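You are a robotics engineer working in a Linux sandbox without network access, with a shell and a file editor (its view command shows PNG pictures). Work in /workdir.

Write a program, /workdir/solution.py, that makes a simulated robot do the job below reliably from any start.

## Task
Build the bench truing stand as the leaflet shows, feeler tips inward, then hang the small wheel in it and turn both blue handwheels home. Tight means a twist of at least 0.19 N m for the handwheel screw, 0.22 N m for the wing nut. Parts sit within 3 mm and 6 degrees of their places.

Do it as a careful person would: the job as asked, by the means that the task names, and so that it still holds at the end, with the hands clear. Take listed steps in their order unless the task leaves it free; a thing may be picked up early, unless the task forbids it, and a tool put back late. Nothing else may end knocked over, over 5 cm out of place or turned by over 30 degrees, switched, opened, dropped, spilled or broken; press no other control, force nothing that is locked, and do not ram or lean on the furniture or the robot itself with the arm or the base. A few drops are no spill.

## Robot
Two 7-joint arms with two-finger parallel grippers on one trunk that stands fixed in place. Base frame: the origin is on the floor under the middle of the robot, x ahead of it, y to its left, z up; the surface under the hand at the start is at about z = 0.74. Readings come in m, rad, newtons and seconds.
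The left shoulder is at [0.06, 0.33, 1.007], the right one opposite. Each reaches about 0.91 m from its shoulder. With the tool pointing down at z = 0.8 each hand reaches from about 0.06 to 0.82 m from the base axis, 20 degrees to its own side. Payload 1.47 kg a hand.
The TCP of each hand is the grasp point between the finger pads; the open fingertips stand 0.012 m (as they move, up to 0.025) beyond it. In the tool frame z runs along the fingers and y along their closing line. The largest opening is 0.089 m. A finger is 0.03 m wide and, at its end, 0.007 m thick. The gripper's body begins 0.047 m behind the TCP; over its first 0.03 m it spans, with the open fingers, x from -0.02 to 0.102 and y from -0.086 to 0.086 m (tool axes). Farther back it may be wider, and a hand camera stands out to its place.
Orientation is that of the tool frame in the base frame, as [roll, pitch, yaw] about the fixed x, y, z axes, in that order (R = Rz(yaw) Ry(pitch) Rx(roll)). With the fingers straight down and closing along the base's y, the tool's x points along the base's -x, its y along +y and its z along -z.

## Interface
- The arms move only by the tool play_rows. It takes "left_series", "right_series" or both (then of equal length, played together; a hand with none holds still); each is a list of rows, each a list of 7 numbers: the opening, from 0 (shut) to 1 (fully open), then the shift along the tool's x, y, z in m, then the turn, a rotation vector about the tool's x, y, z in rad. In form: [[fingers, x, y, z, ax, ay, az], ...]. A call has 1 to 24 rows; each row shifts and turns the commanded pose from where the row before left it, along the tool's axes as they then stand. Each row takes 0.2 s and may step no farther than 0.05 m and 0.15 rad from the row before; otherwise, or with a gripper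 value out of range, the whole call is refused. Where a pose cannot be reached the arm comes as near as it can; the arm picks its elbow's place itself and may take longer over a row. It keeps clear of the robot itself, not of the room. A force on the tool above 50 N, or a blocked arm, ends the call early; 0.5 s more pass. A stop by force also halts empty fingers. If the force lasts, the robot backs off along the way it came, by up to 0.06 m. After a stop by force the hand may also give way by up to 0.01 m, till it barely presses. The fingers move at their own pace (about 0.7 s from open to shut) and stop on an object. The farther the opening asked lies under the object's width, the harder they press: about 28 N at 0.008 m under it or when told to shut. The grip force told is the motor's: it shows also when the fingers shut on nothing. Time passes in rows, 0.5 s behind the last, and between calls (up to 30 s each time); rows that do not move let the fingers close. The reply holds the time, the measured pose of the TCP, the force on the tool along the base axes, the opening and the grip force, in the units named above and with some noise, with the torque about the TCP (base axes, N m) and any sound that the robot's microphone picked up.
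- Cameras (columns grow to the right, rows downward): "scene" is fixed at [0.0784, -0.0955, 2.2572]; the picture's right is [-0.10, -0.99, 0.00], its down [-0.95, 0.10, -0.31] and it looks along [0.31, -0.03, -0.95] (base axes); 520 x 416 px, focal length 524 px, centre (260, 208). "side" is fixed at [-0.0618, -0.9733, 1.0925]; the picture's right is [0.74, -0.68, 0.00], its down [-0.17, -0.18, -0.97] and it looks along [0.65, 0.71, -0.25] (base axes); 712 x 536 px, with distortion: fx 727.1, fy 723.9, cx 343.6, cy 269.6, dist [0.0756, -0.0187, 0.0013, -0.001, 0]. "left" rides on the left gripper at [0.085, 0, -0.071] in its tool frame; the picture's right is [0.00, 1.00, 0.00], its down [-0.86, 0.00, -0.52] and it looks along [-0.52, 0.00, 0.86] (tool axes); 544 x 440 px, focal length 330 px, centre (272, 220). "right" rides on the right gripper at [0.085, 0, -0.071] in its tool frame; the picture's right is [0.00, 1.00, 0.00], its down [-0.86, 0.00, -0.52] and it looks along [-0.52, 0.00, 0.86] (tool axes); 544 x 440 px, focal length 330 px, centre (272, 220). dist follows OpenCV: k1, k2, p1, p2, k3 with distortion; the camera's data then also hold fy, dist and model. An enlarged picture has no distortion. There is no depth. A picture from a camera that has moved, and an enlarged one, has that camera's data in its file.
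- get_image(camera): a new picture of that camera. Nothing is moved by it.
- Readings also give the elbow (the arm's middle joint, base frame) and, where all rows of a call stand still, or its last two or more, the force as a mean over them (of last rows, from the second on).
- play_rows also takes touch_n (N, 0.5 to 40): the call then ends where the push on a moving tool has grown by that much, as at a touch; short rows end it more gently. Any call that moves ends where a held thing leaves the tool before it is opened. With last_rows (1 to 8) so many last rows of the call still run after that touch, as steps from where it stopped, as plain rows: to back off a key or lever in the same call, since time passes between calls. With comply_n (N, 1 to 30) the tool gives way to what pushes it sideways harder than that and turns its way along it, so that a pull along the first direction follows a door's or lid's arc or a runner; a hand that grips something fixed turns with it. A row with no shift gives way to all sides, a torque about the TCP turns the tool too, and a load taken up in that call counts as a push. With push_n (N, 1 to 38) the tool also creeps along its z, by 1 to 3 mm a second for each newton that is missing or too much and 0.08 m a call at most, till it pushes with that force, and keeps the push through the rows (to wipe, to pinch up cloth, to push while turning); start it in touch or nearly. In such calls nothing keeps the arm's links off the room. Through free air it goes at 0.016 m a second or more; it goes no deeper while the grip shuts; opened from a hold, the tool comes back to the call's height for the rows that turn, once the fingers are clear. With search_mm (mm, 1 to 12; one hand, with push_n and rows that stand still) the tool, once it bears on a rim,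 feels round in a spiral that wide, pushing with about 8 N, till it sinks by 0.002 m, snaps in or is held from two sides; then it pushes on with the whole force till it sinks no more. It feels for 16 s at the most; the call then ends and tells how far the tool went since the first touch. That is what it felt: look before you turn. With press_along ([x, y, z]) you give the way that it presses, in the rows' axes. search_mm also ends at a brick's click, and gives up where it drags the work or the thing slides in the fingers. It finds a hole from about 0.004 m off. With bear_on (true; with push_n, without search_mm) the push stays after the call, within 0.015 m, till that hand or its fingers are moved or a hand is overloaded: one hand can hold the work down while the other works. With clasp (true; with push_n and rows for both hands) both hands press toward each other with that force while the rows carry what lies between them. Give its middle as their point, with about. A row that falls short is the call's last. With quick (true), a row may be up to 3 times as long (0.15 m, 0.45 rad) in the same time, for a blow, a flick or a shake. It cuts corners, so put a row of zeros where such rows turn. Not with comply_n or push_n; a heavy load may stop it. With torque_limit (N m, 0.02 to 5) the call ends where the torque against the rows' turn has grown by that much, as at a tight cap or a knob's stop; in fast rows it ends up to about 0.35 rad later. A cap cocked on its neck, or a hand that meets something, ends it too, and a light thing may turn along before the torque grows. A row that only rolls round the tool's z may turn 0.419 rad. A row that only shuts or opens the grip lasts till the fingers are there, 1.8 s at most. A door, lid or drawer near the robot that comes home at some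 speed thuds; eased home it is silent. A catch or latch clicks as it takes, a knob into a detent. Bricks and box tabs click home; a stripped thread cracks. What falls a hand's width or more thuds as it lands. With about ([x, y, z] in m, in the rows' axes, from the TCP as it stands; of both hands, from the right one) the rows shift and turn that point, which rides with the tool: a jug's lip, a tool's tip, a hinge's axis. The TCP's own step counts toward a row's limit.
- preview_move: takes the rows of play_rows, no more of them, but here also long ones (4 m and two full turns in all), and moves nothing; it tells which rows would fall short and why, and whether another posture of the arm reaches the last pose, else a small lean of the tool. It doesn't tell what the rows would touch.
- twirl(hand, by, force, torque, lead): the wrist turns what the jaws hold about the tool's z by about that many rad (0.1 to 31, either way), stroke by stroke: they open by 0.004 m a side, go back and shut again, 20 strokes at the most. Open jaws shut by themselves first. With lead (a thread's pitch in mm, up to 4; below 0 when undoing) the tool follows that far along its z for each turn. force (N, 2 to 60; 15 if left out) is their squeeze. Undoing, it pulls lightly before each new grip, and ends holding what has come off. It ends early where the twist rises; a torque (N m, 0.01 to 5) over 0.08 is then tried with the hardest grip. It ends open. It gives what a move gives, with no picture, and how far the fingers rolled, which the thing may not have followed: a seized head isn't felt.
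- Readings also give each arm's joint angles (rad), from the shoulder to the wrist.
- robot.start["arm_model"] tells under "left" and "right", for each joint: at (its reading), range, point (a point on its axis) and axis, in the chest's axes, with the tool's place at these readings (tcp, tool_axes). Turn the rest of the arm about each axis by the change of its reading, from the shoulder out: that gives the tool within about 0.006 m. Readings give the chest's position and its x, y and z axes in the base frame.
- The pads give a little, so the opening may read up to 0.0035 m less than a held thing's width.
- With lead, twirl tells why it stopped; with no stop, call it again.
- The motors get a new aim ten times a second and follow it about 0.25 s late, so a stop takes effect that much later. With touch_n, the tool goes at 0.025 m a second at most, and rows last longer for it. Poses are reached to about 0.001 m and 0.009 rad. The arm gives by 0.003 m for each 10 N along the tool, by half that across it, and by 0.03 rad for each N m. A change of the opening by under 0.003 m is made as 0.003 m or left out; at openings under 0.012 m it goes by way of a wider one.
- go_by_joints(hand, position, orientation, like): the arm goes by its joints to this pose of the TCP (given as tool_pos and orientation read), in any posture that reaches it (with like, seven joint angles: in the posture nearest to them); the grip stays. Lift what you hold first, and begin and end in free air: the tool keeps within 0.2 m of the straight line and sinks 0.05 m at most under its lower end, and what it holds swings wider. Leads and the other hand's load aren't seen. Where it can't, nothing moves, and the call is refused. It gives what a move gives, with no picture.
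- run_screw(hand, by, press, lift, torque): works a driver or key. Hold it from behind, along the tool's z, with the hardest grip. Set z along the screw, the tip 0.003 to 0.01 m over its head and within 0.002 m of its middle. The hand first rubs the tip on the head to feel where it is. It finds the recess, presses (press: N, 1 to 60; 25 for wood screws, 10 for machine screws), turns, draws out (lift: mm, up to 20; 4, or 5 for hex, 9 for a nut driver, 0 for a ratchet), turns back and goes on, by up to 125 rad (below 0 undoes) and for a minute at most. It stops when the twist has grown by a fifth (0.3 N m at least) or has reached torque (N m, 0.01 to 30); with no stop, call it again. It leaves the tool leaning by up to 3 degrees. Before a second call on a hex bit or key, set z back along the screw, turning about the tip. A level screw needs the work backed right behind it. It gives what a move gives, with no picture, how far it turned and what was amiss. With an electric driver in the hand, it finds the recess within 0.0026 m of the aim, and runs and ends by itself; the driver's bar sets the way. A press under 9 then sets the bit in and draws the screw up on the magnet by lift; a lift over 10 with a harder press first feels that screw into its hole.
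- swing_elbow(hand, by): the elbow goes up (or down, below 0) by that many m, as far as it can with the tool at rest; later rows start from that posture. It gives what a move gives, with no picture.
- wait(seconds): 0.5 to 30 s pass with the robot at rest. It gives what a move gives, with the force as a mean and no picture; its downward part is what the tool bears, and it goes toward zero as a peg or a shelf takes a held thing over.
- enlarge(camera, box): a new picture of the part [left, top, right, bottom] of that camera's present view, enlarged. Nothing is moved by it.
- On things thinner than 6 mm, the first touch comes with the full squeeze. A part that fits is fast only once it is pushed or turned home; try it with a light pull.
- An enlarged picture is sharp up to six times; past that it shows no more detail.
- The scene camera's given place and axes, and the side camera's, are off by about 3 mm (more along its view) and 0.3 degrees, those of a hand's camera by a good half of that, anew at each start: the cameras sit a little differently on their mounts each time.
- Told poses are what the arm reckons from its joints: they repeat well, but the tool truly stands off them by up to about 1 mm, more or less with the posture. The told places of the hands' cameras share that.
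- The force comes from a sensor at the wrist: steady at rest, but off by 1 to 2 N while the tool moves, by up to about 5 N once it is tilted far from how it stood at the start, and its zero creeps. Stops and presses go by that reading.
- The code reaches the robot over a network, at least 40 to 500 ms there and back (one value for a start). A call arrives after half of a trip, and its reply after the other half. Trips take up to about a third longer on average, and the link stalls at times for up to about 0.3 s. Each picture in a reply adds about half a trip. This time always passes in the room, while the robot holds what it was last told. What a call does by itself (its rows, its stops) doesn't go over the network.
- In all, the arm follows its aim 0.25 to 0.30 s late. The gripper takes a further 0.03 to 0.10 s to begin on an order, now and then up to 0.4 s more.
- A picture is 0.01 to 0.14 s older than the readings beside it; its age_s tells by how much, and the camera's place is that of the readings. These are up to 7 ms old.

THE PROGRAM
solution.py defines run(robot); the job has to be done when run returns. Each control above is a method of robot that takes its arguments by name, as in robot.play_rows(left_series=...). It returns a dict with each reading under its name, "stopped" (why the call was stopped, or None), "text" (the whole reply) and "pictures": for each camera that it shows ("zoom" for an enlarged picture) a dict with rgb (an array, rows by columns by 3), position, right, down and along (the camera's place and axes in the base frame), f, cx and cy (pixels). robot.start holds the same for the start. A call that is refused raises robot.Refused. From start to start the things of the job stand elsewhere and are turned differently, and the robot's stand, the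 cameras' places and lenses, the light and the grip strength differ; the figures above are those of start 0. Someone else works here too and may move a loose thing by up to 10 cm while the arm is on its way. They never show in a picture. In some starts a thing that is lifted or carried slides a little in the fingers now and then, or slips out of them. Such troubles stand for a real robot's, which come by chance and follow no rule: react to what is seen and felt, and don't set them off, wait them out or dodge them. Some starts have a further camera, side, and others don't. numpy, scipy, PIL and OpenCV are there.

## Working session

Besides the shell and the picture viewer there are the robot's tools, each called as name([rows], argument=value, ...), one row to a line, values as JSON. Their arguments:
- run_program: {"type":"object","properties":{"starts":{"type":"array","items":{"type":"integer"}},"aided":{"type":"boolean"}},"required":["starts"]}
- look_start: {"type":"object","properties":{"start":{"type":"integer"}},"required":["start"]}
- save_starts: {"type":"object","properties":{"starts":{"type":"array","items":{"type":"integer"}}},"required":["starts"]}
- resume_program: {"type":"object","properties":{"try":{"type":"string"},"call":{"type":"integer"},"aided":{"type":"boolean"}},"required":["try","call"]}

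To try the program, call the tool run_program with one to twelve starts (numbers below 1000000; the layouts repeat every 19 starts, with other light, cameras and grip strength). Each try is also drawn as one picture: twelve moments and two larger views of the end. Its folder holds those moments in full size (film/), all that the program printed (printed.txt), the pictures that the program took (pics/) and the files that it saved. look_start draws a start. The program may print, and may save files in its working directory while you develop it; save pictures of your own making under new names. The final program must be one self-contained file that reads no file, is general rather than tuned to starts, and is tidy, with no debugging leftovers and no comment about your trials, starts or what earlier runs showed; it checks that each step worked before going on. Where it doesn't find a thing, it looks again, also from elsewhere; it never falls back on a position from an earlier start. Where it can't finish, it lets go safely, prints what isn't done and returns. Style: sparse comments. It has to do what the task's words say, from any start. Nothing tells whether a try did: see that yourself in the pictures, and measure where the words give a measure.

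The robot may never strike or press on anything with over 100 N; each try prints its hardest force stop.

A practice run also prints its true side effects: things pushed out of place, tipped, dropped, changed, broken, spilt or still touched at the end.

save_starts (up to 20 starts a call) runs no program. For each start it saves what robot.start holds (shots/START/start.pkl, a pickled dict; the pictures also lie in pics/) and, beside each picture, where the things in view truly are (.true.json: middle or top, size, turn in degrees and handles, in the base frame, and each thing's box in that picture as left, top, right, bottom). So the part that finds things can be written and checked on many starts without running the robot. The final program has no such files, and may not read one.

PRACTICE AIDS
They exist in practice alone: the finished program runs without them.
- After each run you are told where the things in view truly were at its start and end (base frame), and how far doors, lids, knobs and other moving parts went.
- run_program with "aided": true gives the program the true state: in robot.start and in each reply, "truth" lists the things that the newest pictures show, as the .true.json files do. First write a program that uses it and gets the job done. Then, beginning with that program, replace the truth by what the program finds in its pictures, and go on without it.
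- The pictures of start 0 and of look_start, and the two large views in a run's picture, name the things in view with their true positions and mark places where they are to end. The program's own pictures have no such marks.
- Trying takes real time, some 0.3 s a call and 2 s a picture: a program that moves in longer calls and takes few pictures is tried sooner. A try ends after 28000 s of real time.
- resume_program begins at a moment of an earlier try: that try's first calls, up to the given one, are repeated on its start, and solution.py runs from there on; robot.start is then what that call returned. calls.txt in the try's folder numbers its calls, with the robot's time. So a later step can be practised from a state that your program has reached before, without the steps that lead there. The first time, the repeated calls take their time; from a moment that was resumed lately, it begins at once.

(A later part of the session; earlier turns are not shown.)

```bash
cd /workdir; cat src/a_head.py src/c_hand.py src/c_parts.py
```

```text
"""Builds the bench truing stand, hangs the wheel in it and turns the handwheels home.

Lengths are in mm and poses are 4x4 matrices in the base frame; only the robot's own calls use metres.
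"""
import itertools
from collections import Counter, deque, namedtuple
from contextlib import suppress
from functools import partial

import cv2
import numpy as np
from scipy import fft
from scipy.sparse.csgraph import dijkstra
from scipy.spatial.transform import Rotation

TABLE = 740.0
X, Y, Z = np.eye(3)
PI = np.pi
rad = np.radians
dice = np.random.default_rng(1)


class Trouble(Exception):
    """A step did not work."""


class Refusal(Trouble):
    """The robot will not make a move."""


class Slipped(Trouble):
    """A held thing has left the fingers."""


class Bumped(Trouble):
    """The arm has met something that was not known to be there."""

    def __init__(self, side, boxes):
        super().__init__(f'the {side} arm has met something on its way')
        self.boxes = list(boxes)


class Stuck(Trouble):
    """A held thing does not come off the stand again."""


# ---------------------------------------------------------------- poses

def unit(v):
    v = np.asarray(v, float)
    return v / max(np.linalg.norm(v), 1e-9)


def norm(v):
    return float(np.linalg.norm(v))


def pose(p=(0, 0, 0), R=None):
    T = np.eye(4)
    T[:3, 3] = p
    if R is not None:
        T[:3, :3] = R
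    return T


def shift(x=0.0, y=0.0, z=0.0):
    return pose((x, y, z))


def turn(axis, angle=1.0):
    return pose(R=Rotation.from_rotvec(np.asarray(axis, float) * angle).as_matrix())


def level(x, y, z, yaw):
    return shift(x, y, z) @ turn(Z, yaw)


def frame(p, z, x):
    z = unit(z)
    x = unit(np.asarray(x) - z * np.dot(x, z))
    return pose(p, np.column_stack([x, np.cross(z, x), z]))


def inv(T):
    return pose(-T[:3, :3].T @ T[:3, 3], T[:3, :3].T)


def apply(T, P):
    return np.asarray(P, float) @ T[:3, :3].T + T[:3, 3]


def rotvec(R):
    return Rotation.from_matrix(R[:3, :3]).as_rotvec()


def yaw_of(v):
    return float(np.arctan2(v[1], v[0]))


def heading(yaw):
    return np.array([np.cos(yaw), np.sin(yaw), 0.0])


def wrap(a, period=2 * PI):
    return (a + period / 2) % period - period / 2


def angle(a, b):
    return float(np.arccos(np.clip(np.dot(unit(a), unit(b)), -1, 1)))


def moved(T, d):
    return pose(T[:3, 3] + d, T[:3, :3])


def turned(T, rv, point):
    return pose(point) @ turn(rv) @ pose(-np.asarray(point)) @ T


def scatter(shifts, turns, count=4000):
    """Random motions, small and large, with at most these spreads along and about the axes."""
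    T, size = np.tile(np.eye(4), (count, 1, 1)), dice.uniform(0, 1, (2, count, 1))
    T[:, :3, :3] = Rotation.from_rotvec(size[0] * dice.normal(0, turns, (count, 3))).as_matrix()
    T[:, :3, 3] = size[1] * dice.normal(0, shifts, (count, 3))
    return T


def apart(A, B):
    return norm(A[:3, 3] - B[:3, 3]), norm(rotvec(A[:3, :3].T @ B[:3, :3]))

# ---------------------------------------------------------------- the hand

WIDEST = 88.8
MOUNT = frame((85, 0, -71), (-0.518, 0, 0.8553), Y)
FINGER = Shape([box(-14.6, 14.6, 0, 2.24, -46, -3.5, 'black'),
                box(-14.6, 14.6, 0, 2.24, -3.5, -1.6, 'black', upper=oblong(-12.7, 12.7, 0, 2.24)),
                box(-15.26, 15.26, 2.24, 8.47, -47, -2.3, 'black', upper=oblong(-15.26, 15.26, 2.24, 6.88)),
                box(-15.26, 15.26, 2.24, 6.88, -2.3, 0, 'black', upper=oblong(-13, 13, 2.24, 6.88)),
                box(-7.1, 7.1, 2.24, 14.15, -47, -11.4, 'black'),
                box(-17, 17, -1, 30, -80, -46, 'black', drawn=False)], 2.0)
FINGER_ROOM = Shape([box(-17, 17, -1, 9.5, -50, 1, 'black'), box(-9, 9, 0, 16, -50, -9, 'black'),
                     box(-18, 18, -1, 50, -85, -46, 'black')], 50)


def tip(gap):
    """How far the fingertips stand beyond the TCP."""
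    return np.sqrt(55 ** 2 - (gap / 2 - 8.935) ** 2) - 30.04


def fingers(gap, shape=FINGER):
    return [(shape, turn(Z, a) @ shift(0, gap / 2, tip(gap))) for a in (0, PI)]


def hand_hull(gap):
    """Boxes round the hand; the first four are the fingers, the others carry a margin."""
    t, a, knuckle = tip(gap), gap / 2, 54 + 0.45 * gap - 0.0009 * gap ** 2
    pair = [block(-15.3, 15.3, a, a + 7.5, t - 47, t), block(-7, 7, a, a + 14, t - 47, t - 11)]
    return np.array([*pair, *(turn(Z, PI) @ pair),
                     block(-16, 16, -a - 25, a + 25, -60, t - 47), block(-12, 12, -knuckle, knuckle, -90, t - 55),
                     block(-27, 27, -52, 52, -120, -45), block(-38, 38, -48, 48, -180, -100),
                     block(-57, 0, -18, 18, -118, -78), block(-41, 41, -41, 41, -292, -180),
                     MOUNT @ block(-15, 15, -15, 15, -27, 3), block(30, 88, -8, 8, -127, -84)])
# ---------------------------------------------------------------- the parts

class Kind:
    """A sort of thing: its shape, how it can lie, which turns leave it alike, and how it can be held."""

    def __init__(self, name, pieces, step, ups=(Z,), stored=None, parks=(), twins=(np.eye(4),), grips=(), centre=None,
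                 hull=None, lift=48.0, sway=0.0, hangs=False, thread=None, phases=(np.eye(4),), seen=0.36):
        self.name, self.shape, self.twins, self.seen = name, Shape(pieces, step), np.array(twins), seen
        self.stored, self.lift, self.sway, self.round = stored, lift, sway, len(twins) > 2
        self.hangs, self.thread, self.phases = hangs, thread, phases
        self.hull = np.array([p.hull for p in self.shape.solids] if hull is None else hull)
        self.centre = self.shape.middle if centre is None else np.array(centre, float)
        self.rests, self.parks = [self.resting(up) for up in ups], [self.resting(up) for up in parks]
        if stored:
            self.rests.insert(0, moved(self.resting(stored[0]), stored[1] * Z))
        self.grips = [g for g in grips if room(g.pose @ hand_hull(g.width + g.slack), self.hull).min() > 0 or self.round]

    def nearest(self, T, U):
        """That twin of the pose T which is turned most like U."""
        twins = T @ self.twins
        T = twins[np.argmax(np.sum(twins[:, :3, :3] * U[:3, :3], (1, 2)))]
        R = T[:3, :3].T @ U[:3, :3]
        return T @ turn(Z, np.arctan2(R[1, 0] - R[0, 1], R[0, 0] + R[1, 1])) if self.round else T

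    def plain(self, T):
        """The pose, without the roll of a thing that lies on its side and is free to roll."""
        if self.round and abs(T[2, 2]) < 0.97:
            return frame(T[:3, 3], T[:3, 2], Z)
        return frame(T[:3, 3], T[:3, 2], T[:3, 0] * (1, 1, 0)) if self.sway and abs(T[2, 1]) > 0.7 else T

    def rolled(self, T):
        return bool(self.sway) and apart(T, self.plain(T))[1] > 0.12

    def alike(self, T, U, off, twist):
        core = pose(self.shape.core)
        return np.all(np.less(apart(self.nearest(T, U) @ core, U @ core), (off, twist)))

    def resting(self, up):
        """Its pose on the plane z = 0, with that direction of its own upward."""
        T = inv(frame(self.shape.core, up, X if abs(unit(up)[0]) < 0.7 else Z))
        return moved(T, -apply(T, self.shape.corners)[:, 2].min() * Z)


class Grip:
    """The tool's pose in the frame of a thing. Only one that `mounts` it suits its place on the stand."""

    def __init__(self, at, width, depth, cost, mounts, slack, cornered=False):
        self.pose, self.width, self.depth, self.cost, self.mounts, self.slack = at, width, depth, cost, mounts, slack
        self.cornered = cornered


# `twist` is aimed for, `strokes` count in steps of ten degrees, the open hand draws back by `clear` between strokes,
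# and a thing that is not yet on its thread may tilt about its point at `pivot`.
Thread = namedtuple('Thread', 'lead travel twist strokes clear pivot')


def grips(point, closing, down, width, depth, pitches=(0,), leans=(0,), cost=0.0, mounts=True, slack=14.0, edge=None):
    """Grips whose fingertips reach `depth` past the point.

    With `edge`, the point lies that far off the pads' middle, and it is their lowest corner that reaches so deep.
    """
    out = []
    for pitch, lean, y in itertools.product(rad(pitches), rad(leans), (closing, -closing)):
        z = apply(turn(closing, pitch), down)
        at = frame(point, z, np.cross(y, z)) @ turn(X, lean)
        aside, reach = 0.0, depth
        if edge is not None:
            aside = -edge * (np.sign(np.dot(at[:3, 0], down)) if pitch else np.dot(y, closing))
            reach = (depth - (15.3 - edge) * abs(np.sin(pitch))) / np.cos(pitch)
        at = at @ shift(aside, 0, reach - tip(width))
        out.append(Grip(at, width, depth, cost + 4 * abs(lean), mounts, slack, edge is not None))
    return out


def tilted(a, b, degrees):
    return a * np.cos(rad(degrees)) + b * np.sin(rad(degrees))


def spins(n):
    return [turn(Z, 2 * PI * k / n) for k in range(n)]


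STUDS = ((-150, 60), (150, 60), (0, -80))
POSTS = [(x, y, 46) for x, y in STUDS] + [(x, y, 37) for x, y in ((-105, 60), (105, 60), (0, -40))]
PLATE, FOOT = 26.0, 32.0

BASE = Kind('base', [
    box(-180, 180, 30, 90, 20, 25.3, 'green'), box(-25, 25, -100, 30, 20, 25.3, 'green'),
    box(-50, 50, -15, 15, 20, 25.3, 'green'), box(-189.5, 189.5, -109.5, 109.5, 0, 20, 'wood'),
    *(rod(2.8, 25.3, top, 'steel', x, y, 6, drawn=False) for x, y, top in POSTS)], 8)
POST_SHAPES = [(Shape([rod(4, 25.3, top - 2, 'steel', n=16), rod(4, top - 2, top, 'steel', n=16, taper=0.75)], 1.0),
                shift(x, y)) for x, y, top in POSTS]

LEAN = shift(0, 0, 1) @ turn(Y, rad(31))
LEAFLET = Kind('leaflet', [box(0, 2, -210, 210, 0, 308, 'paper', T=LEAN)], 15, seen=0.25,
               hull=[LEAN @ block(-3, 5, -212, 212, 0, 311), LEAN @ block(0, 90, -140, 140, 0, 311),
                     block(60, 190, -140, 140, 0, 100), block(0, 190, -212, 212, 0, 4)])

CUPS, PEGS = [(-82.5, y) for y in (-28, 28)], [(x, y) for x in (-25, 30, 85) for y in (-28, 28)]
TRAY = Kind('tray', [
    box(-110, 110, -57.5, 57.5, 0, 10, 'wood'), *(rod(11, 10, 28, 'wood', x, y, 8, drawn=False) for x, y in CUPS),
    *(rod(3.5, 10, 21, 'wood', x, y, 6, drawn=False) for x, y in PEGS)], 8)

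CRADLE = Kind('cradle', [box(-30, 62, -30, 30, 0, 4, 'wood'), box(10, 57, -21, 21, 4, 36, 'wood')], 8)

CHOCK = Kind('chock', [box(-51, 51, -76, 76, 0, 10, 'wood'), box(-27, 27, -70, 70, 10, 43, 'wood')], 8)

UPRIGHT = Kind('upright', [
    box(-88, 22, -20, 20, 0, 5.7, 'green'), box(-73.6, -68.5, -12.9, 12.9, 5.7, 137.5, 'green'),
    prism(circle(14.4, 6, 0, 150), -80, -62.4, 'green', ALONG_X), box(-103, -97.2, -17.8, 17.8, 118, 145.4, 'green'),
    box(-102.9, -73.6, -12.7, 12.7, 112, 118, 'green'),
    *(box(-103, -97.2, s * 4.6, s * 17.8, 145.4, 151.8, 'green') for s in (1, -1)),
    *(box(-103, -97.2, s * 4.6, s * 17.8, 151.8, 165.7, 'green', upper=oblong(-99.3, -97.1, s * 14, s * 18))
      for s in (1, -1)),
    *(mark(circle(4.55, 12, x), 5.7, 'green') for x in (0, -45)),
    mark(circle(7.1, 16, 0, 150), -62.4, 'green', ALONG_X)], 4,
    ups=(Z, Y, -Y, tilted(X, Z, 7), tilted(-X, -Z, 27)), parks=(Z,), centre=(-62, 0, 75), lift=63.0,
    grips=grips((-82.7, 0, 145), X, -Z, 40.6, 24, (0, -15, 15))
    + grips((-82.7, 0, 145), X, -Z, 40.6, 17, (-30, 30, -45, 45, -60, 60), cost=0.5)
    + grips((-82.7, 0, 145), X, -Z, 40.6, 9, (-45, 45, -60, 60, -75, 75, -90, 90), cost=3)
    + grips((-71, 0, 85), Y, -Z, 25.8, 10, (-110, -90, -70, -55, 55, 70, 90, 110), cost=1, mounts=False))

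BAR = Kind('gauge bar', [
    box(-13.9, 13.9, -16, 68, 0, 5.2, 'black'), box(-45.9, 45.9, 68, 91.6, 0, 5.2, 'black'),
    *(box(x - 9.6, x + 9.6, 70.4, 89.6, 5.2, 21.3, 'black') for x in (-35, 35)),
    *(mark(circle(7.6, 4, x, 80, PI / 4), 21.3, 'black') for x in (-35, 35)),
    *(mark(circle(4.65, 12, 0, y), 5.2, 'black') for y in (0, 40))], 3,
    ups=(Z, tilted(-Z, Y, 10), tilted(-Y, -Z, 7)), parks=(Z, tilted(-Y, -Z, 7)), centre=(0, 58, 5),
    grips=grips((0, 22, 5), X, -Z, 28, 4.2) + grips((0, 50, 5), X, -Z, 28, 4.2, cost=2)
    + sum((grips((x, 80, 17), X, -Z, 20, 4, (0, -15, 15, -25, 25), cost=4) for x in (-35, 35)), [])
    + grips((0, 42, 2.6), X, -Z, 28, 2.2, (35, 45), cost=6, mounts=False, edge=14)
    + grips((0, 35, 2.6), X, Z, 28, 8, (-15, -30, -45), cost=4, mounts=False, edge=8))

WASHER = Kind('washer', [rod(11.75, 0.6, 1.8, 'steel', n=28), rod(11, 0, 0.6, 'steel', n=8, drawn=False),
                         mark(circle(4.8, 16), 1.8, 'steel')], 2,
              stored=(Z, 18), twins=spins(24), hull=[block(-12, 12, -12, 12, 0, 2)], seen=0.5,
              grips=grips((0, 0, 1), Y, -Z, 24, 4, slack=12)
              + grips((0, 0, 1), Y, -Z, 24, 5.5, (10, 20), cost=0.5, slack=12, edge=7)
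              + grips((0, 0, 1), Y, -Z, 24, 5.5, (30, 40), cost=1, slack=12, edge=12)
              + [g for g in grips((0, 0, 1), Y, -Z, 24, 0.4, (30, 40), cost=4, slack=8, edge=15.3) if g.pose[2, 0] > 0])

WING = np.array([(7, 2.5), (12, 4.2), (19.8, 14.1), (18.9, 20.7), (13.1, 21.65), (6.1, 11)])
NUT = Kind('wing nut', [
    rod(7.8, 0, 11, 'brass'), mark(circle(4.7, 12), 0, 'brass', facing=-1), mark(circle(4.7, 12), 11, 'brass'),
    *(prism(WING * (s, 1), -1.57, 1.57, 'brass', ALONG_Y) for s in (1, -1))], 1.5,
    ups=(Y, tilted(Y, X, 15), tilted(Y, -X, 15), Z, tilted(Y, -Z, 32)), parks=(Z, Y), seen=0.27,
    hull=[block(-7.8, 7.8, -7.8, 7.8, 0, 11), *(spins(2) @ turn(Y, rad(38)) @ block(-3, 7, -1.6, 1.6, 6.3, 28))],
    twins=spins(2), centre=(0, 0, 8), sway=0.42, thread=Thread(1.25, 10.8, 0.33, (18,), 11, 0),
    grips=grips((0, 0, 17), Y, -Z, 3.1, 3.5, slack=11)
    + grips((0, 0, 21), X, -Y, 39.6, 6.9, mounts=False, slack=11)
    + grips((0, 0, 21), X, -Y, 39.4, 6.9, leans=(-5, 5, -10, 10, -15, 15), cost=0.5, mounts=False, slack=11)
    + grips((0, 0, 17.4), X, -Y, 39.6, 6.9, (0, -10, 10, -20, 20, -30, 30), cost=1, mounts=False, slack=8, edge=9)
    + grips((0, 0, 10.8), Z, -Y, 21.6, 6.9, leans=(0, -7, 7, -15, 15), cost=1, mounts=False, slack=9)
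    + grips((0, 0, 5.5), Z, -Y, 11, -3, leans=(0, -10, 10), cost=7, mounts=False, slack=8)
    + sum((grips((s * 3.9, 0, 11.9), tilted(s * X, Z, 38), -Y, 34.4, 6.9, (0, -10, 10, -20, 20, -30, 30), cost=2,
                 mounts=False, slack=9, edge=6) for s in (1, -1)), [])
    + grips((0, 0, 17.4), X, tilted(-Y, Z, 32), 39.6, 2.7, cost=3, mounts=False, slack=11)
    + grips((0, 0, 17.4), X, tilted(-Y, Z, 32), 39.6, 2.7, (-25, 25), cost=6, mounts=False, slack=9, edge=14)
    + grips((0, 0, 17.4), X, -Z, 39.6, 10, (0, -25, 25), cost=4, mounts=False, slack=10))

FEELER = Kind('feeler', [
    box(-4.8, 4.8, -4.8, 4.8, 0, 69.6, 'red'), rod(3, 4.8, 14, 'steel', 0, 61, 10, T=ALONG_X),
    rod(3, 14, 18.5, 'steel', 0, 61, 10, T=ALONG_X, taper=0.3)], 2.5,
    ups=(Z, Y, -Y, X, tilted(-X, Z, 12)), parks=(Z,), centre=(0, 0, 35), lift=60.0,
    grips=[g for g in grips((0, 0, 60), Y, -Z, 10, 18, (0, -20, 20, -35, 35, -50, 50))
           if angle((g.pose @ MOUNT)[:3, 3] - 60 * Z, Z) > 0.4]
    + [g for closing, down in ((X, Y), (X, -Y), (Y, X), (Y, -X))
       for g in grips((0, 0, 40), closing, down, 10, 4.2, (-25, 25, -40, 40), cost=3, mounts=False, slack=10, edge=11)
       if g.pose[2, 2] < 0])

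LOBES = circle(1, 42) * (26.4 + 1.58 * np.cos(np.arange(42) * PI / 3))[:, None]
SCREW = Kind('handwheel', [
    prism(LOBES, -7, 7, 'blue', smooth=True), rod(8.9, 7, 9.2, 'blue', n=12), rod(6.6, 9.2, 47.5, 'any', n=16),
    rod(6.33, 47.5, 62, 'any', n=16), mark(circle(20, 24), -7, 'blue', facing=-1)], 3,
    ups=(tilted(X, -Z, 20), Z), stored=(X, 5.7), twins=spins(14), centre=(0, 0, 18), lift=57.0,
    thread=Thread(1.75, 5.2, 0.3, (30, 26, 22, 18, 13, 9), 0, 43), phases=spins(49)[:7],
    grips=grips((0, 0, 0), Y, Z, 54, 8) + grips((0, 0, 0), Y, Z, 54, 15, (25, 35, 50, 70, 90))
    + grips((0, 0, 0), Y, -Z, 54, 6.3, (30, 45), cost=3, mounts=False, edge=10))

WHEEL = Kind('wheel', [
    *hoop(101.8, 107, 12.7, 'black'), *hoop(98.7, 102.5, 7.8, 'black'), rod(11, -26, 26, 'any', n=12),
    *(rod(14.5, z, z + 8.6, 'any', n=12) for z in (26, -34.6)), rod(7.5, -45.3, 45.3, 'any', n=8),
    rod(3.8, -57.7, 57.7, 'any', n=8)], 8,
    ups=(tilted(Z, X, 24),), stored=(X, 10.5), twins=[a @ b for a in spins(18) for b in (np.eye(4), turn(X, PI))],
    hull=[*(T @ block(-104, 104, -28, 28, -13, 13) for T in spins(12)[:6]), block(-21, 21, -21, 21, -35, 35),
          block(-8, 8, -8, 8, -58, 58)], lift=65.0, hangs=True,
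    grips=grips((102, 0, 0), Z, -X, 25.4, 24, (0, -20, 20, -40, 40)))

SPOT = Kind('spot', [rod(1, -1, 0, 'any', n=4)], 5, twins=spins(12),
            grips=grips((0, 0, 0), Y, -Z, 0, 0, slack=0) + grips((0, 0, 0), Y, -Z, 0, 0, (20, 40, 60), slack=0, edge=15.3))

KIT = {BASE: 1, LEAFLET: 1, TRAY: 1, UPRIGHT: 2, BAR: 1, WASHER: 3, NUT: 3, FEELER: 2, WHEEL: 1, SCREW: 2}
HOLDERS = {SCREW: CRADLE, WHEEL: CHOCK}


class Site:
    """A place on the base. The thing goes in against `axis` and first meets its mate `entry` before its seat.

    It is pushed up to `beyond` past the seat, and falls by `drop` when it is let go. The camera watches `span` round
    the thing's point `focus`; once mounted, the share `seen` of its outline has to show within `play` of the seat.
    """

    def __init__(self, kind, seat, entry, focus, span, axis=Z, beyond=3.5, drop=0.0, seen=0.3, play=4.0):
        self.kind, self.seat, self.entry, self.focus, self.span, self.axis = kind, seat, entry, focus, span, axis
        self.beyond, self.drop, self.seen, self.play = beyond, drop, seen, play
        self.thing, self.done = None, False


def sites():
    """In the leaflet's order."""
    sides = level(-150, 60, PLATE, PI), level(150, 60, PLATE, 0)
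    return [*(Site(UPRIGHT, T, 20, (-25, 0, -10), 65, seen=0.12) for T in sides),
            Site(BAR, shift(0, -80, PLATE), 20, (0, 30, -10), 70),
            *(Site(WASHER, shift(x, y, FOOT + 5), 9, (0, 0, -10), 40, beyond=1.5, drop=5, seen=0.4, play=2.5)
              for x, y in STUDS),
            *(Site(NUT, shift(x, y, 44.5), 0, (0, 0, -5), 40, drop=3, play=7) for x, y in STUDS),
            *(Site(FEELER, level(x, 0, FOOT, yaw), 16, (0, 0, 15), 55) for x, yaw in ((-35, 0), (35, PI))),
            Site(WHEEL, frame((0, 60, PLATE + 150), X, Z), 22, (0, 0, 0), 95),
            *(Site(SCREW, T @ frame((-28.3, 0, 150), -X, Z), 28, (0, 0, 50), 55, T[:3, 0], 1.5, play=7) for T in sides)]
```

```bash
cd /workdir; ./lg 041:108 110 200 220; ls runs/041_start108 | head -80
```

```text
112 relocate washer 0.74 (0.4 -0.4 0) 0.01; 
118 gripped washer 23.20 (-0.6 0.4 -0.1) (0.3 -0.1 -0.2); 
124 held 0.81 0.73 (-3.9 -0.1 -0.1) (0 -0.1 0); stand 0.58 (1.6 -0.5 -0.1) -0.30; aim (4.7 -2.8 1.5); 
126 held 0.73 0.65 (-0.3 0.1 -0) (-0 -0.1 -0); stand 0.54 (-0.6 0.1 -0.6) -0.04; aim (-0.3 -0 -0.4); 
132 in 5.00 (0 0.5 5) (0.5 0.1 0.4); 
135 wiggled 3.60 (0.1 0.5 3.6) (0.5 -0.5 0.2); 
138 stand 0.37 (0.2 0.2 -0.3) -0.14; mounted 0.74 2.53 0.00 (0.1 0.1 6.3) 1.81; 
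146 tamped (0.2 -0.5 13.5) (0.2 0.1 0.8); 
150 stand 0.33 (-0.1 -0 -0.4) 0.21; mounted 0.69 1.07 0.00 (0.3 -1 2.5) 2.83; === site 4; plan washer right 2 True; 
155 relocate washer 0.70 (0.2 -0.5 0.1) 0.01; 
161 gripped washer 23.20 (-0.5 0.6 0.1) (0.6 0.1 -0.3); 
165 held 0.72 0.66 (-0.8 -0.1 0.1) (0 0.2 0); stand 0.60 (0.4 -0.3 -0.5) 0.16; aim (1 0.3 0.1); 
167 held 0.79 0.74 (-0.1 0 0) (-0 0.1 0); stand 0.49 (-0.6 -0.4 -0.6) -0.03; aim (-0.5 -0.3 -0); 
172 in -1.26 (-0.3 0.3 -1.3) (0.4 0.2 -0.3); 
175 stand 0.43 (-0.1 0.1 -0.6) 0.06; mounted 0.74 0.85 0.00 (0.7 0.8 1.8) 1.00; === site 5; plan washer right 0 True; 
179 relocate washer 0.74 (0.7 -0.1 0) 0.00; 
186 gripped washer 24.00 (0.7 -0 0.4) (0.4 -0.2 -0.2); 
191 held 0.71 0.62 (-0.6 -0.1 -0) (0.1 0 0); stand 0.84 (0.5 1.5 -0.5) 0.47; aim (0.9 1.1 0.1); 
193 held 0.82 0.74 (0.1 0 0.1) (0 0.1 0); stand 0.71 (0.3 -0.2 -0) -0.13; aim (0.4 -0.2 0.5); 
199 in -1.81 (-0.7 -0.3 -1.8) (0.5 0 -0.2); 
calls.pkl
calls.txt
film
film.png
log.txt
ov_0020_relocate.png
ov_0033_aim.png
ov_0035_aim.png
ov_0044_mounted.png
ov_0049_relocate.png
ov_0062_aim.png
ov_0064_aim.png
ov_0073_mounted.png
ov_0077_relocate.png
ov_0091_aim.png
ov_0093_aim.png
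ov_0107_mounted.png
ov_0112_relocate.png
ov_0124_aim.png
ov_0126_aim.png
ov_0138_mounted.png
ov_0150_mounted.png
ov_0155_relocate.png
ov_0165_aim.png
ov_0167_aim.png
ov_0175_mounted.png
ov_0179_relocate.png
ov_0191_aim.png
ov_0193_aim.png
ov_0202_mounted.png
ov_0208_relocate.png
ov_0225_setdown.png
ov_0228_relocate.png
ov_0235_relocate.png
ov_0256_setdown.png
ov_0259_relocate.png
ov_0267_relocate.png
ov_0279_seek.png
ov_0283_relocate.png
ov_0295_aim.png
ov_0297_aim.png
ov_0380_relocate.png
ov_0399_setdown.png
ov_0402_relocate.png
ov_0410_relocate.png
ov_0419_aim.png
ov_0421_aim.png
ov_0476_relocate.png
ov_0492_setdown.png
ov_0495_relocate.png
ov_0502_relocate.png
ov_0513_aim.png
ov_0515_aim.png
ov_0572_relocate.png
ov_0578_tip.png
ov_0582_aim.png
ov_0584_aim.png
ov_0593_mounted.png
ov_0597_relocate.png
ov_0601_tip.png
ov_0606_aim.png
ov_0608_aim.png
ov_0617_mounted.png
ov_0623_relocate.png
ov_0631_aim.png
ov_0633_aim.png
ov_0640_mounted.png
ov_0648_relocate.png
ov_0660_aim.png
ov_0673_mounted.png
ov_0702_relocate.png
ov_0713_seek.png
ov_0717_relocate.png
ov_0726_aim.png
ov_0740_mounted.png
pics
printed.txt
shots.pkl
solution.py
state_0_16.pkl
```

```bash
cd /workdir; ./mm 3 1 041_start108/ov_0124* 041_start108/ov_0126* 041_start108/ov_0138* 041_start108/ov_0150* 041_start108/ov_0295* 041_start108/ov_0297*; cat src/f_arm.py
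```

```text
['ov_0124_aim.png', 'ov_0126_aim.png', 'ov_0138_mounted.png', 'ov_0150_mounted.png', 'ov_0295_aim.png', 'ov_0297_aim.png']
# ---------------------------------------------------------------- the arms

GIVE = 0.45  # mm for each newton on the tool


def link_hull(points):
    """Boxes round the forearm and the wrist."""
    a, b = points[:, [3, 5]], points[:, [5, 6]]
    z = (b - a) / np.linalg.norm(b - a, axis=2, keepdims=True)
    x = np.cross(z, Z) + 1e-6
    x /= np.linalg.norm(x, axis=2, keepdims=True)
    hull = np.tile(np.eye(4), (len(points), 2, 1, 1))
    hull[:, :, :3] = np.stack([70 * x, 50 * np.cross(z, x), (b - a) / 2 + 40 * z, (a + b) / 2], 3)
    return hull


def aimed(eye, target, up):
    """The tool pose whose camera stands at `eye` and looks at `target`."""
    along = np.asarray(target, float) - eye
    return frame(eye, along, np.cross(along, up)) @ inv(MOUNT)


class Arm:
    def __init__(self, robot, side, readings):
        self.robot, self.side, self.readings = robot, side, readings
        chest = pose(1000 * np.array(readings['chest position']), np.array(readings['chest axes']).T)
        self.chain = Chain(readings['arm_model'][side], chest)
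        self.lens, self.bias = robot.start['pictures'][side], np.zeros(3)
        self.bias = (camera_of(self.lens) - self.pose @ MOUNT)[:3, 3]
        self.aim, self.opening, self.tare = self.pose, self.gap, self.force
        self.mount, self.white = MOUNT, np.ones(3)
        self.held, self.grip, self.width = None, np.eye(4), 0.0
        outward = np.sign(self.chain.shoulder[1])
        self.berth = frame((330, 500 * outward, 1110), -Z, (1, outward, 0))
        self.parked = False

    def read(self, name):
        return np.array(self.readings[f'{self.side}_{name}'], float)

    @property
    def pose(self):
        R = Rotation.from_euler('xyz', self.read('orientation')).as_matrix()
        return pose(1000 * self.read('tool_pos') + self.bias, R)

    @property
    def gap(self):
        return 1000 * float(self.read('finger_gap'))

    @property
    def joints(self):
        return self.read('joint angles')

    @property
    def force(self):
        return self.read('wrist_force')

    @property
    def twist(self):
        return -float(self.read('moment') @ self.pose[:3, 2])

    @property
    def hull(self):
        points = self.chain.forward(self.joints[None])[2]
        return np.concatenate([self.pose @ hand_hull(self.gap), link_hull(points)[0]])

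    def call(self, name, **arguments):
        try:
            reply = getattr(self.robot, name)(**arguments)
        except self.robot.Refused as refusal:
            raise Refusal(f'the robot refused a move ({refusal})')
        self.readings.update(reply)
        return reply

    def rows(self, path, gaps):
        steps = [inv(a) @ b for a, b in zip([self.aim, *path], path)]
        return [[float(np.clip(g / WIDEST, 0, 1)), *(s[:3, 3] / 1000).tolist(), *rotvec(s).tolist()]
                for s, g in zip(steps, gaps)]

    def play(self, path, gap=None, push=None, **options):
        """One row for each pose, if need be under a steady push; gives the reason if the arm stopped early."""
        gaps = np.broadcast_to(self.opening if gap is None else gap, len(path))
        if push is not None:
            along = unit(push)
            asked = max(norm(push) - float(self.tare @ along), 1.0)
            options.update(push_n=asked, press_along=(along @ self.aim[:3, :3]).tolist())
        for i in range(0, len(path), 24):
            part = path[i:i + 24]
            stopped = self.call('play_rows', **{self.side + '_series': self.rows(part, gaps[i:])}, **options)['stopped']
            self.opening = float(gaps[i + len(part) - 1])
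            self.arrive(part[-1], stopped)
            if stopped:
                return stopped
        if push is not None:
            self.aim = moved(self.abreast(self.aim, along), GIVE * (asked + self.tare @ along) * along)
        return None

    def take(self, thing):
        self.held, self.grip, self.width = thing, inv(self.pose) @ thing.pose, self.gap

    def abreast(self, T, along):
        """The pose T, shifted along that direction to where the tool is."""
        return moved(T, along * (along @ (self.pose - T)[:3, 3]))

    def arrive(self, goal, stopped):
        """Notes where the motors now aim, and checks that the hand still holds what it held."""
        thing = self.held
        if stopped:
            goal = self.pose if 'measured' in stopped else self.abreast(goal, unit((goal - self.aim)[:3, 3]))
        self.aim = goal
        if thing and self.opening < self.width - 1 and self.gap < 0.65 * self.opening + 0.35 * self.width:
            self.held = None
            if thing.seat is None:
                thing.pose, thing.known = self.pose @ self.grip, False
            raise Slipped(f'the {thing.kind.name} has left the fingers')

    def line(self, goal, pace=30.0, spin=0.14):
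        off, twist = apart(self.aim, goal)
        n = int(max(off / pace, twist / spin)) + 1
        return list(glide(self.aim, goal, np.arange(1, n + 1) / n))

    def move(self, goal, pace=30.0, gap=None):
        self.confirm(goal, self.play(self.line(goal, pace), gap))

    def confirm(self, goal, stopped):
        if stopped or apart(self.pose, goal)[0] > 15:
            raise Trouble(f'the {self.side} arm did not arrive ({stopped})')

    def touch(self, goal, force=3.0, pace=2.0):
        """Creeps toward the goal; tells whether it met something, twice at the same place."""
        for attempt in range(5):
            before, stopped = self.pose, self.play(self.line(goal, pace, 0.03), touch_n=force)
            if not stopped:
                return False
            if 'limit' in stopped or attempt and apart(before, self.pose)[0] < 0.6:
                break
        return True

    def feel(self, along, force=6.0, width=2.5):
        """Feels round for a hole and presses into it."""
        if not self.play([self.aim] * 2, push=force * along, search_mm=width):
            self.aim = moved(self.pose, GIVE * (self.tare - self.force))
            self.move(self.pose)

    def probe(self, along):
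        """Taps round about with the held thing till it slips into its hole."""
        start, across = moved(self.pose, -3 * along), frame(along, along, Z)[:3, :2]
        for offset in np.vstack([circle(1.4, 3), circle(1.8, 3, phase=PI), circle(3.2, 7)]):
            self.move(moved(self.pose, along * (along @ (start - self.pose)[:3, 3])), 5)
            self.settle(moved(start, across @ offset))
            self.touch(moved(self.aim, 10 * along), 4, 1.5)
            if along @ (self.pose - start)[:3, 3] > 7:
                return

    def wiggle(self, along, point, swing, force=4.0):
        """Presses while it turns to and fro round that line."""
        path = [turned(self.aim, along * swing * np.sin(a), point) for a in np.linspace(0, 2 * PI, 17)[1:]]
        self.play(path, push=force * along)

    def roll(self, by, step=0.4, lead=0.0, **options):
        """Turns about the tool's z, following a thread of that lead; gives how far it came and why it stopped."""
        start, angles = self.aim, np.linspace(0, by, int(abs(by) / step) + 2)[1:]
        stopped = self.play([start @ turn(Z, a) @ shift(z=lead * a / (2 * PI)) for a in angles], **options)
        return by / 2 + wrap(rotvec(inv(start) @ self.pose)[2] - by / 2), stopped

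    def holds_back(self, along):
        """Tells by a light pull whether the held thing is fast."""
        start = self.abreast(self.aim, along)
        self.touch(moved(start, 5 * along), 3, 0.7)
        return along @ (self.pose - start)[:3, 3] < 2.5

    def set_gap(self, gap):
        self.play([self.aim], gap)

    def settle(self, goal, within=0.4):
        """Goes to a goal in free air and takes out what the joints lag behind."""
        for _ in range(3):
            off, twist = apart(self.pose, goal)
            if off < within and twist < 0.006:
                break
            self.aim = self.pose
            self.move(goal, 10)

    def rooms(self, tools, gap, fixed, load=(), points=None):
        """The room left round each box of the hand, of what it carries and of the arm, for each tool pose."""
        hull = np.concatenate([hand_hull(gap), load]) if len(load) else hand_hull(gap)
        moving = tools[:, None] @ hull
        if points is not None:
            moving = np.concatenate([moving, link_hull(points)], 1)
        return room(moving, fixed)

    def clearance(self, tools, gap, fixed, points=None):
        return self.rooms(tools, gap, fixed, points=points).min(1)

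    def exits(self, T, count):
        """Poses that lead away from T: straight up, straight back, and up with the wrist tipped toward the shoulder."""
        inward = unit((self.chain.shoulder - T[:3, 3]) * (1, 1, 0))
        exits = [moved(T, far * way) for way in (Z, -T[:3, 2]) for far in (30, 60, 110, 170, 250)]
        for far in np.geomspace(30, 350, count):
            tipped = turned(T, np.cross(Z, inward) * dice.uniform(-0.2, 1) * far / 350, T[:3, 3])
            exits.append(moved(tipped, far * unit(Z + 0.4 * inward + dice.normal(0, 0.5, 3))))
        return exits

    def route(self, goal, fixed, count):
        """Postures that lead to the goal by free, straight moves of the joints; none if it finds no way.

        A held thing is carried low, so that it would not fall far.
        """
        load = self.grip @ self.held.kind.hull if self.held else ()
        shares = dice.uniform(0.1, 0.9, 2 * count if self.held else 0)
        between = [moved(T, dice.normal((-20, 0, 70), (70, 50, 50))) for T in glide(self.aim, goal, shares)]
        between += [pose((340, y, 1120), self.berth[:3, :3]) for y in range(-450, 451, 150)]
        Q, strain, _ = self.chain.solve(np.array([goal, *self.exits(self.aim, count), *self.exits(goal, count), *between]))
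        if not np.isfinite(strain[0]):
            raise Trouble(f'the {self.side} arm does not reach so far')
        Q[-len(between):, 6] = self.joints[6] + np.r_[shares, [0.5] * 7] * (Q[0, 6] - self.joints[6])
        Q = np.vstack([self.joints, np.clip(Q[np.isfinite(strain)], *self.chain.limits.T)])
        ends, _, points = self.chain.forward(Q[:2])
        given = self.rooms(ends, self.gap, fixed, load, points) - 1.5

        def risk(Q):
            tools, _, points = self.chain.forward(Q)
            far = np.linalg.norm((tools[:, None, :3, 3] - ends[:, :3, 3]) * (1, 1, 0.2), axis=2)
            wanted = np.minimum((given + 0.2 * np.maximum(far - 20, 0)[..., None]).min(1), 38)
            free = self.rooms(tools, self.gap, fixed, load, points)
            tight = np.max(np.maximum(wanted - free, 0) / (np.abs(free) + 2), 1)
            return np.where(free.min(1) < np.minimum(wanted.min(1), 5), np.inf, 3 * tight)

        risks = risk(Q)
        Q, risks = Q[risks < 20], risks[risks < 20]
        cost = 0.7 + np.linalg.norm((Q[:, None] - Q) * (1, 1, 1, 1, 0.6, 0.6, 0.3), axis=2)
        risks, tested, fresh = np.maximum(risks[:, None], risks), np.full(cost.shape, np.inf), np.ones(cost.shape, bool)
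        for share in 0.5, 0.2, 0.8:
            for pairs in np.array_split(np.argwhere(np.triu((risks < 20) & (cost > 1.1))), len(Q) ** 2 // 600 + 1):
                i, j = pairs.T
                risks[i, j] = risks[j, i] = np.maximum(risks[i, j], risk(Q[i] + share * (Q[j] - Q[i])))
        if self.held:
            fall = ramp((self.chain.forward(Q)[0] @ self.grip)[:, 2, 3], TABLE + 60, TABLE + 400) ** 2
            cost *= 1 + 5 * (fall[:, None] + fall)
        bound = cost + risks
        for attempt in range(600):
            way = cheapest_way(bound)
            legs = [leg for leg in zip(way, way[1:]) if fresh[leg]]
            if not legs or attempt > 80 and cheapest_way(tested):
                break
            i, j = leg = legs[-(attempt % 2)]
            steps = int(np.abs(Q[j] - Q[i]) @ (60, 70, 30, 55, 30, 40, 16)) + 4
            fresh[leg], tested[leg] = False, cost[leg] + risk(np.linspace(Q[i], Q[j], steps)).max()
            bound[leg] = tested[leg]
        return Q[cheapest_way(tested)]

    def swing(self, goal, joints):
        stopped = self.call('go_by_joints', hand=self.side, position=((goal[:3, 3] - self.bias) / 1000).tolist(),
                            orientation=Rotation.from_matrix(goal[:3, :3]).as_euler('xyz').tolist(),
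                            like=joints.tolist())['stopped']
        self.arrive(goal, stopped)
        return stopped

    def hop(self, goal, joints, splits=2):
        start, posture = self.aim, self.joints
        try:
            stopped = self.swing(goal, joints)
        except Refusal:
            if not splits:
                raise
            half = (posture + joints) / 2
            self.hop(self.chain.forward(half[None])[0][0], half, splits - 1)
            return self.hop(goal, joints, splits - 1)
        if stopped:
            met = moved(self.pose, 25 * unit((goal - start)[:3, 3])) @ hand_hull(self.gap)
            self.swing(start, posture)
            raise Bumped(self.side, met)
        self.confirm(goal, stopped)
        self.tare = self.force

    def back_off(self, fixed):
        """Draws the empty hand straight away from whatever is still beside or between its fingers."""
        def free(T):
            return min(self.clearance(T[None], gap, fixed)[0] for gap in (0, self.opening))

        for far, way in itertools.product((20, 40, 60), (-self.aim[:3, 2], Z)) if free(self.aim) < 5 else ():
            goal = moved(self.aim, far * way)
            room_left = self.clearance(glide(self.aim, goal, np.linspace(0, 1, 7)), self.opening, fixed)
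            if free(goal) > 8 and room_left.min() > min(room_left[0], 3) - 1 and np.isfinite(self.chain.solve(goal[None])[1][0]):
                note('back off', far, way, free(self.aim))
                return self.move(goal, 12)

    def travel(self, goal, fixed, gap=None):
        """Goes round the fixed boxes to the goal, in hops that bow but little."""
        if not self.held and apart(self.aim, goal)[0] > 30:
            self.back_off(fixed)
        if gap is not None and gap < self.opening - 1:
            self.set_gap(gap)
        if max(apart(self.aim, goal)) > 0.01:
            Q = self.route(goal, fixed, 20)
            Q = Q if len(Q) else self.route(goal, fixed, 90)
            if not len(Q):
                raise Trouble(f'the {self.side} arm finds no free way')
            postures = []
            for a, b in zip(Q, Q[1:]):
                p = self.chain.forward(np.linspace(a, b, 9))[0][:, :3, 3]
                bow = np.linalg.norm(p - np.linspace(p[0], p[-1], 9), axis=1).max()
                postures += list(np.linspace(a, b, int(max(np.sqrt(bow / 45), np.abs(b - a).max() / 2.4)) + 2)[1:])
            for T, q in zip([*self.chain.forward(np.array(postures))[0][:-1], goal], postures):
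                self.hop(T, q)
        if gap is not None and gap > self.opening + 1:
            self.set_gap(gap)

    def picture(self):
        return self.robot.get_image(camera=self.side)['pictures'][self.side]

    def view(self, picture, gap=None):
        return View(picture, self.side, self.mount, self.white, self.gap if gap is None else gap)

    def look(self, point=None, span=0.0):
        """A picture; with a point, enlarged so that it shows about `span` round it."""
        if point is None:
            return self.view(self.picture())
        q, lens = apply(inv(self.pose @ self.mount), point), self.lens
        size, scale = np.array(lens['rgb'].shape[1::-1]), lens['f'] / max(q[2], 1)
        half = size / 2 * np.clip(2 * span * scale / size[1], 1 / 6, 1)
        middle = np.clip((lens['cx'], lens['cy']) + scale * q[:2], half, size - half)
        part = np.r_[middle - half, middle + half].round().astype(int).tolist()
        return self.view(self.robot.enlarge(camera=self.side, box=part)['pictures']['zoom'])
```

View /tmp/m.png

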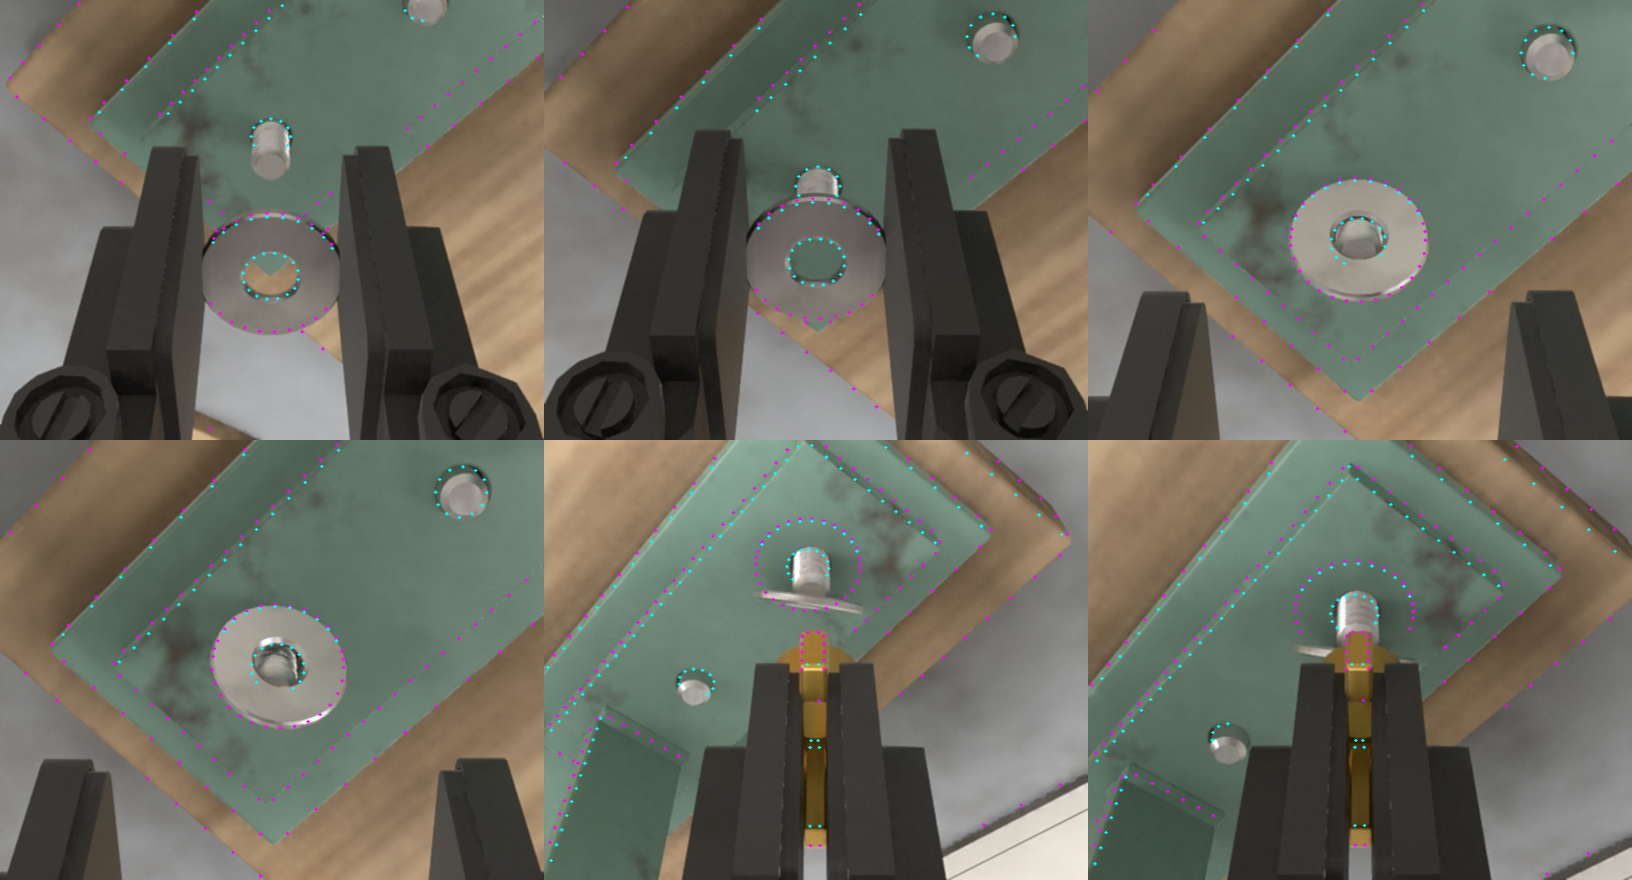

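```bash
cd /workdir; grep -l tamped runs/*/log.txt; grep -h -B3 -A4 tamped runs/0[34]*/log.txt | cut -c1-200 | head -90
```

```text
runs/041_start108/log.txt
[135 256s] wiggled 3.60 [0.14 0.49 3.6 ] [ 0.5 -0.5  0.2]
[138 259s] stand 0.37 [ 0.23  0.18 -0.3 ] -0.14
[138 259s] mounted 0.74 2.53 0.00 [0.07 0.12 6.32] 1.81
[146 273s] tamped [ 0.21 -0.46 13.51] [0.2 0.1 0.8]
[150 276s] stand 0.33 [-0.12 -0.03 -0.39] 0.21
[150 276s] mounted 0.69 1.07 0.00 [ 0.28 -0.98  2.49] 2.83
[150 276s] === site 4
[150 276s] plan washer right 2 True
```

```bash
cd /workdir; grep -n -i "force\|stopped" runs/041_start111/calls.txt | head -20; tail -25 runs/041_start111/printed.txt | cut -c1-250; ./lg 041:111 0 2000 200 | grep -n -i "trouble\|blocked\|stuck\|back off" | head -20
```

```text
69:406 === site 8; plan wing nut right 50 False; back off 60 (0 0 1) 3.22; 
111:643 spin left 1.34 3.84; back off 20 (-0 0.3 0.9) 3.25; 
115:683 relocate handwheel 0.16 (0.2 -1.2 0.1) 2.56; searched 0.39 (-2.9 13.6 -20.7); plan handwheel right 15 False; back off 20 (0 0 1) -1.63; 
```

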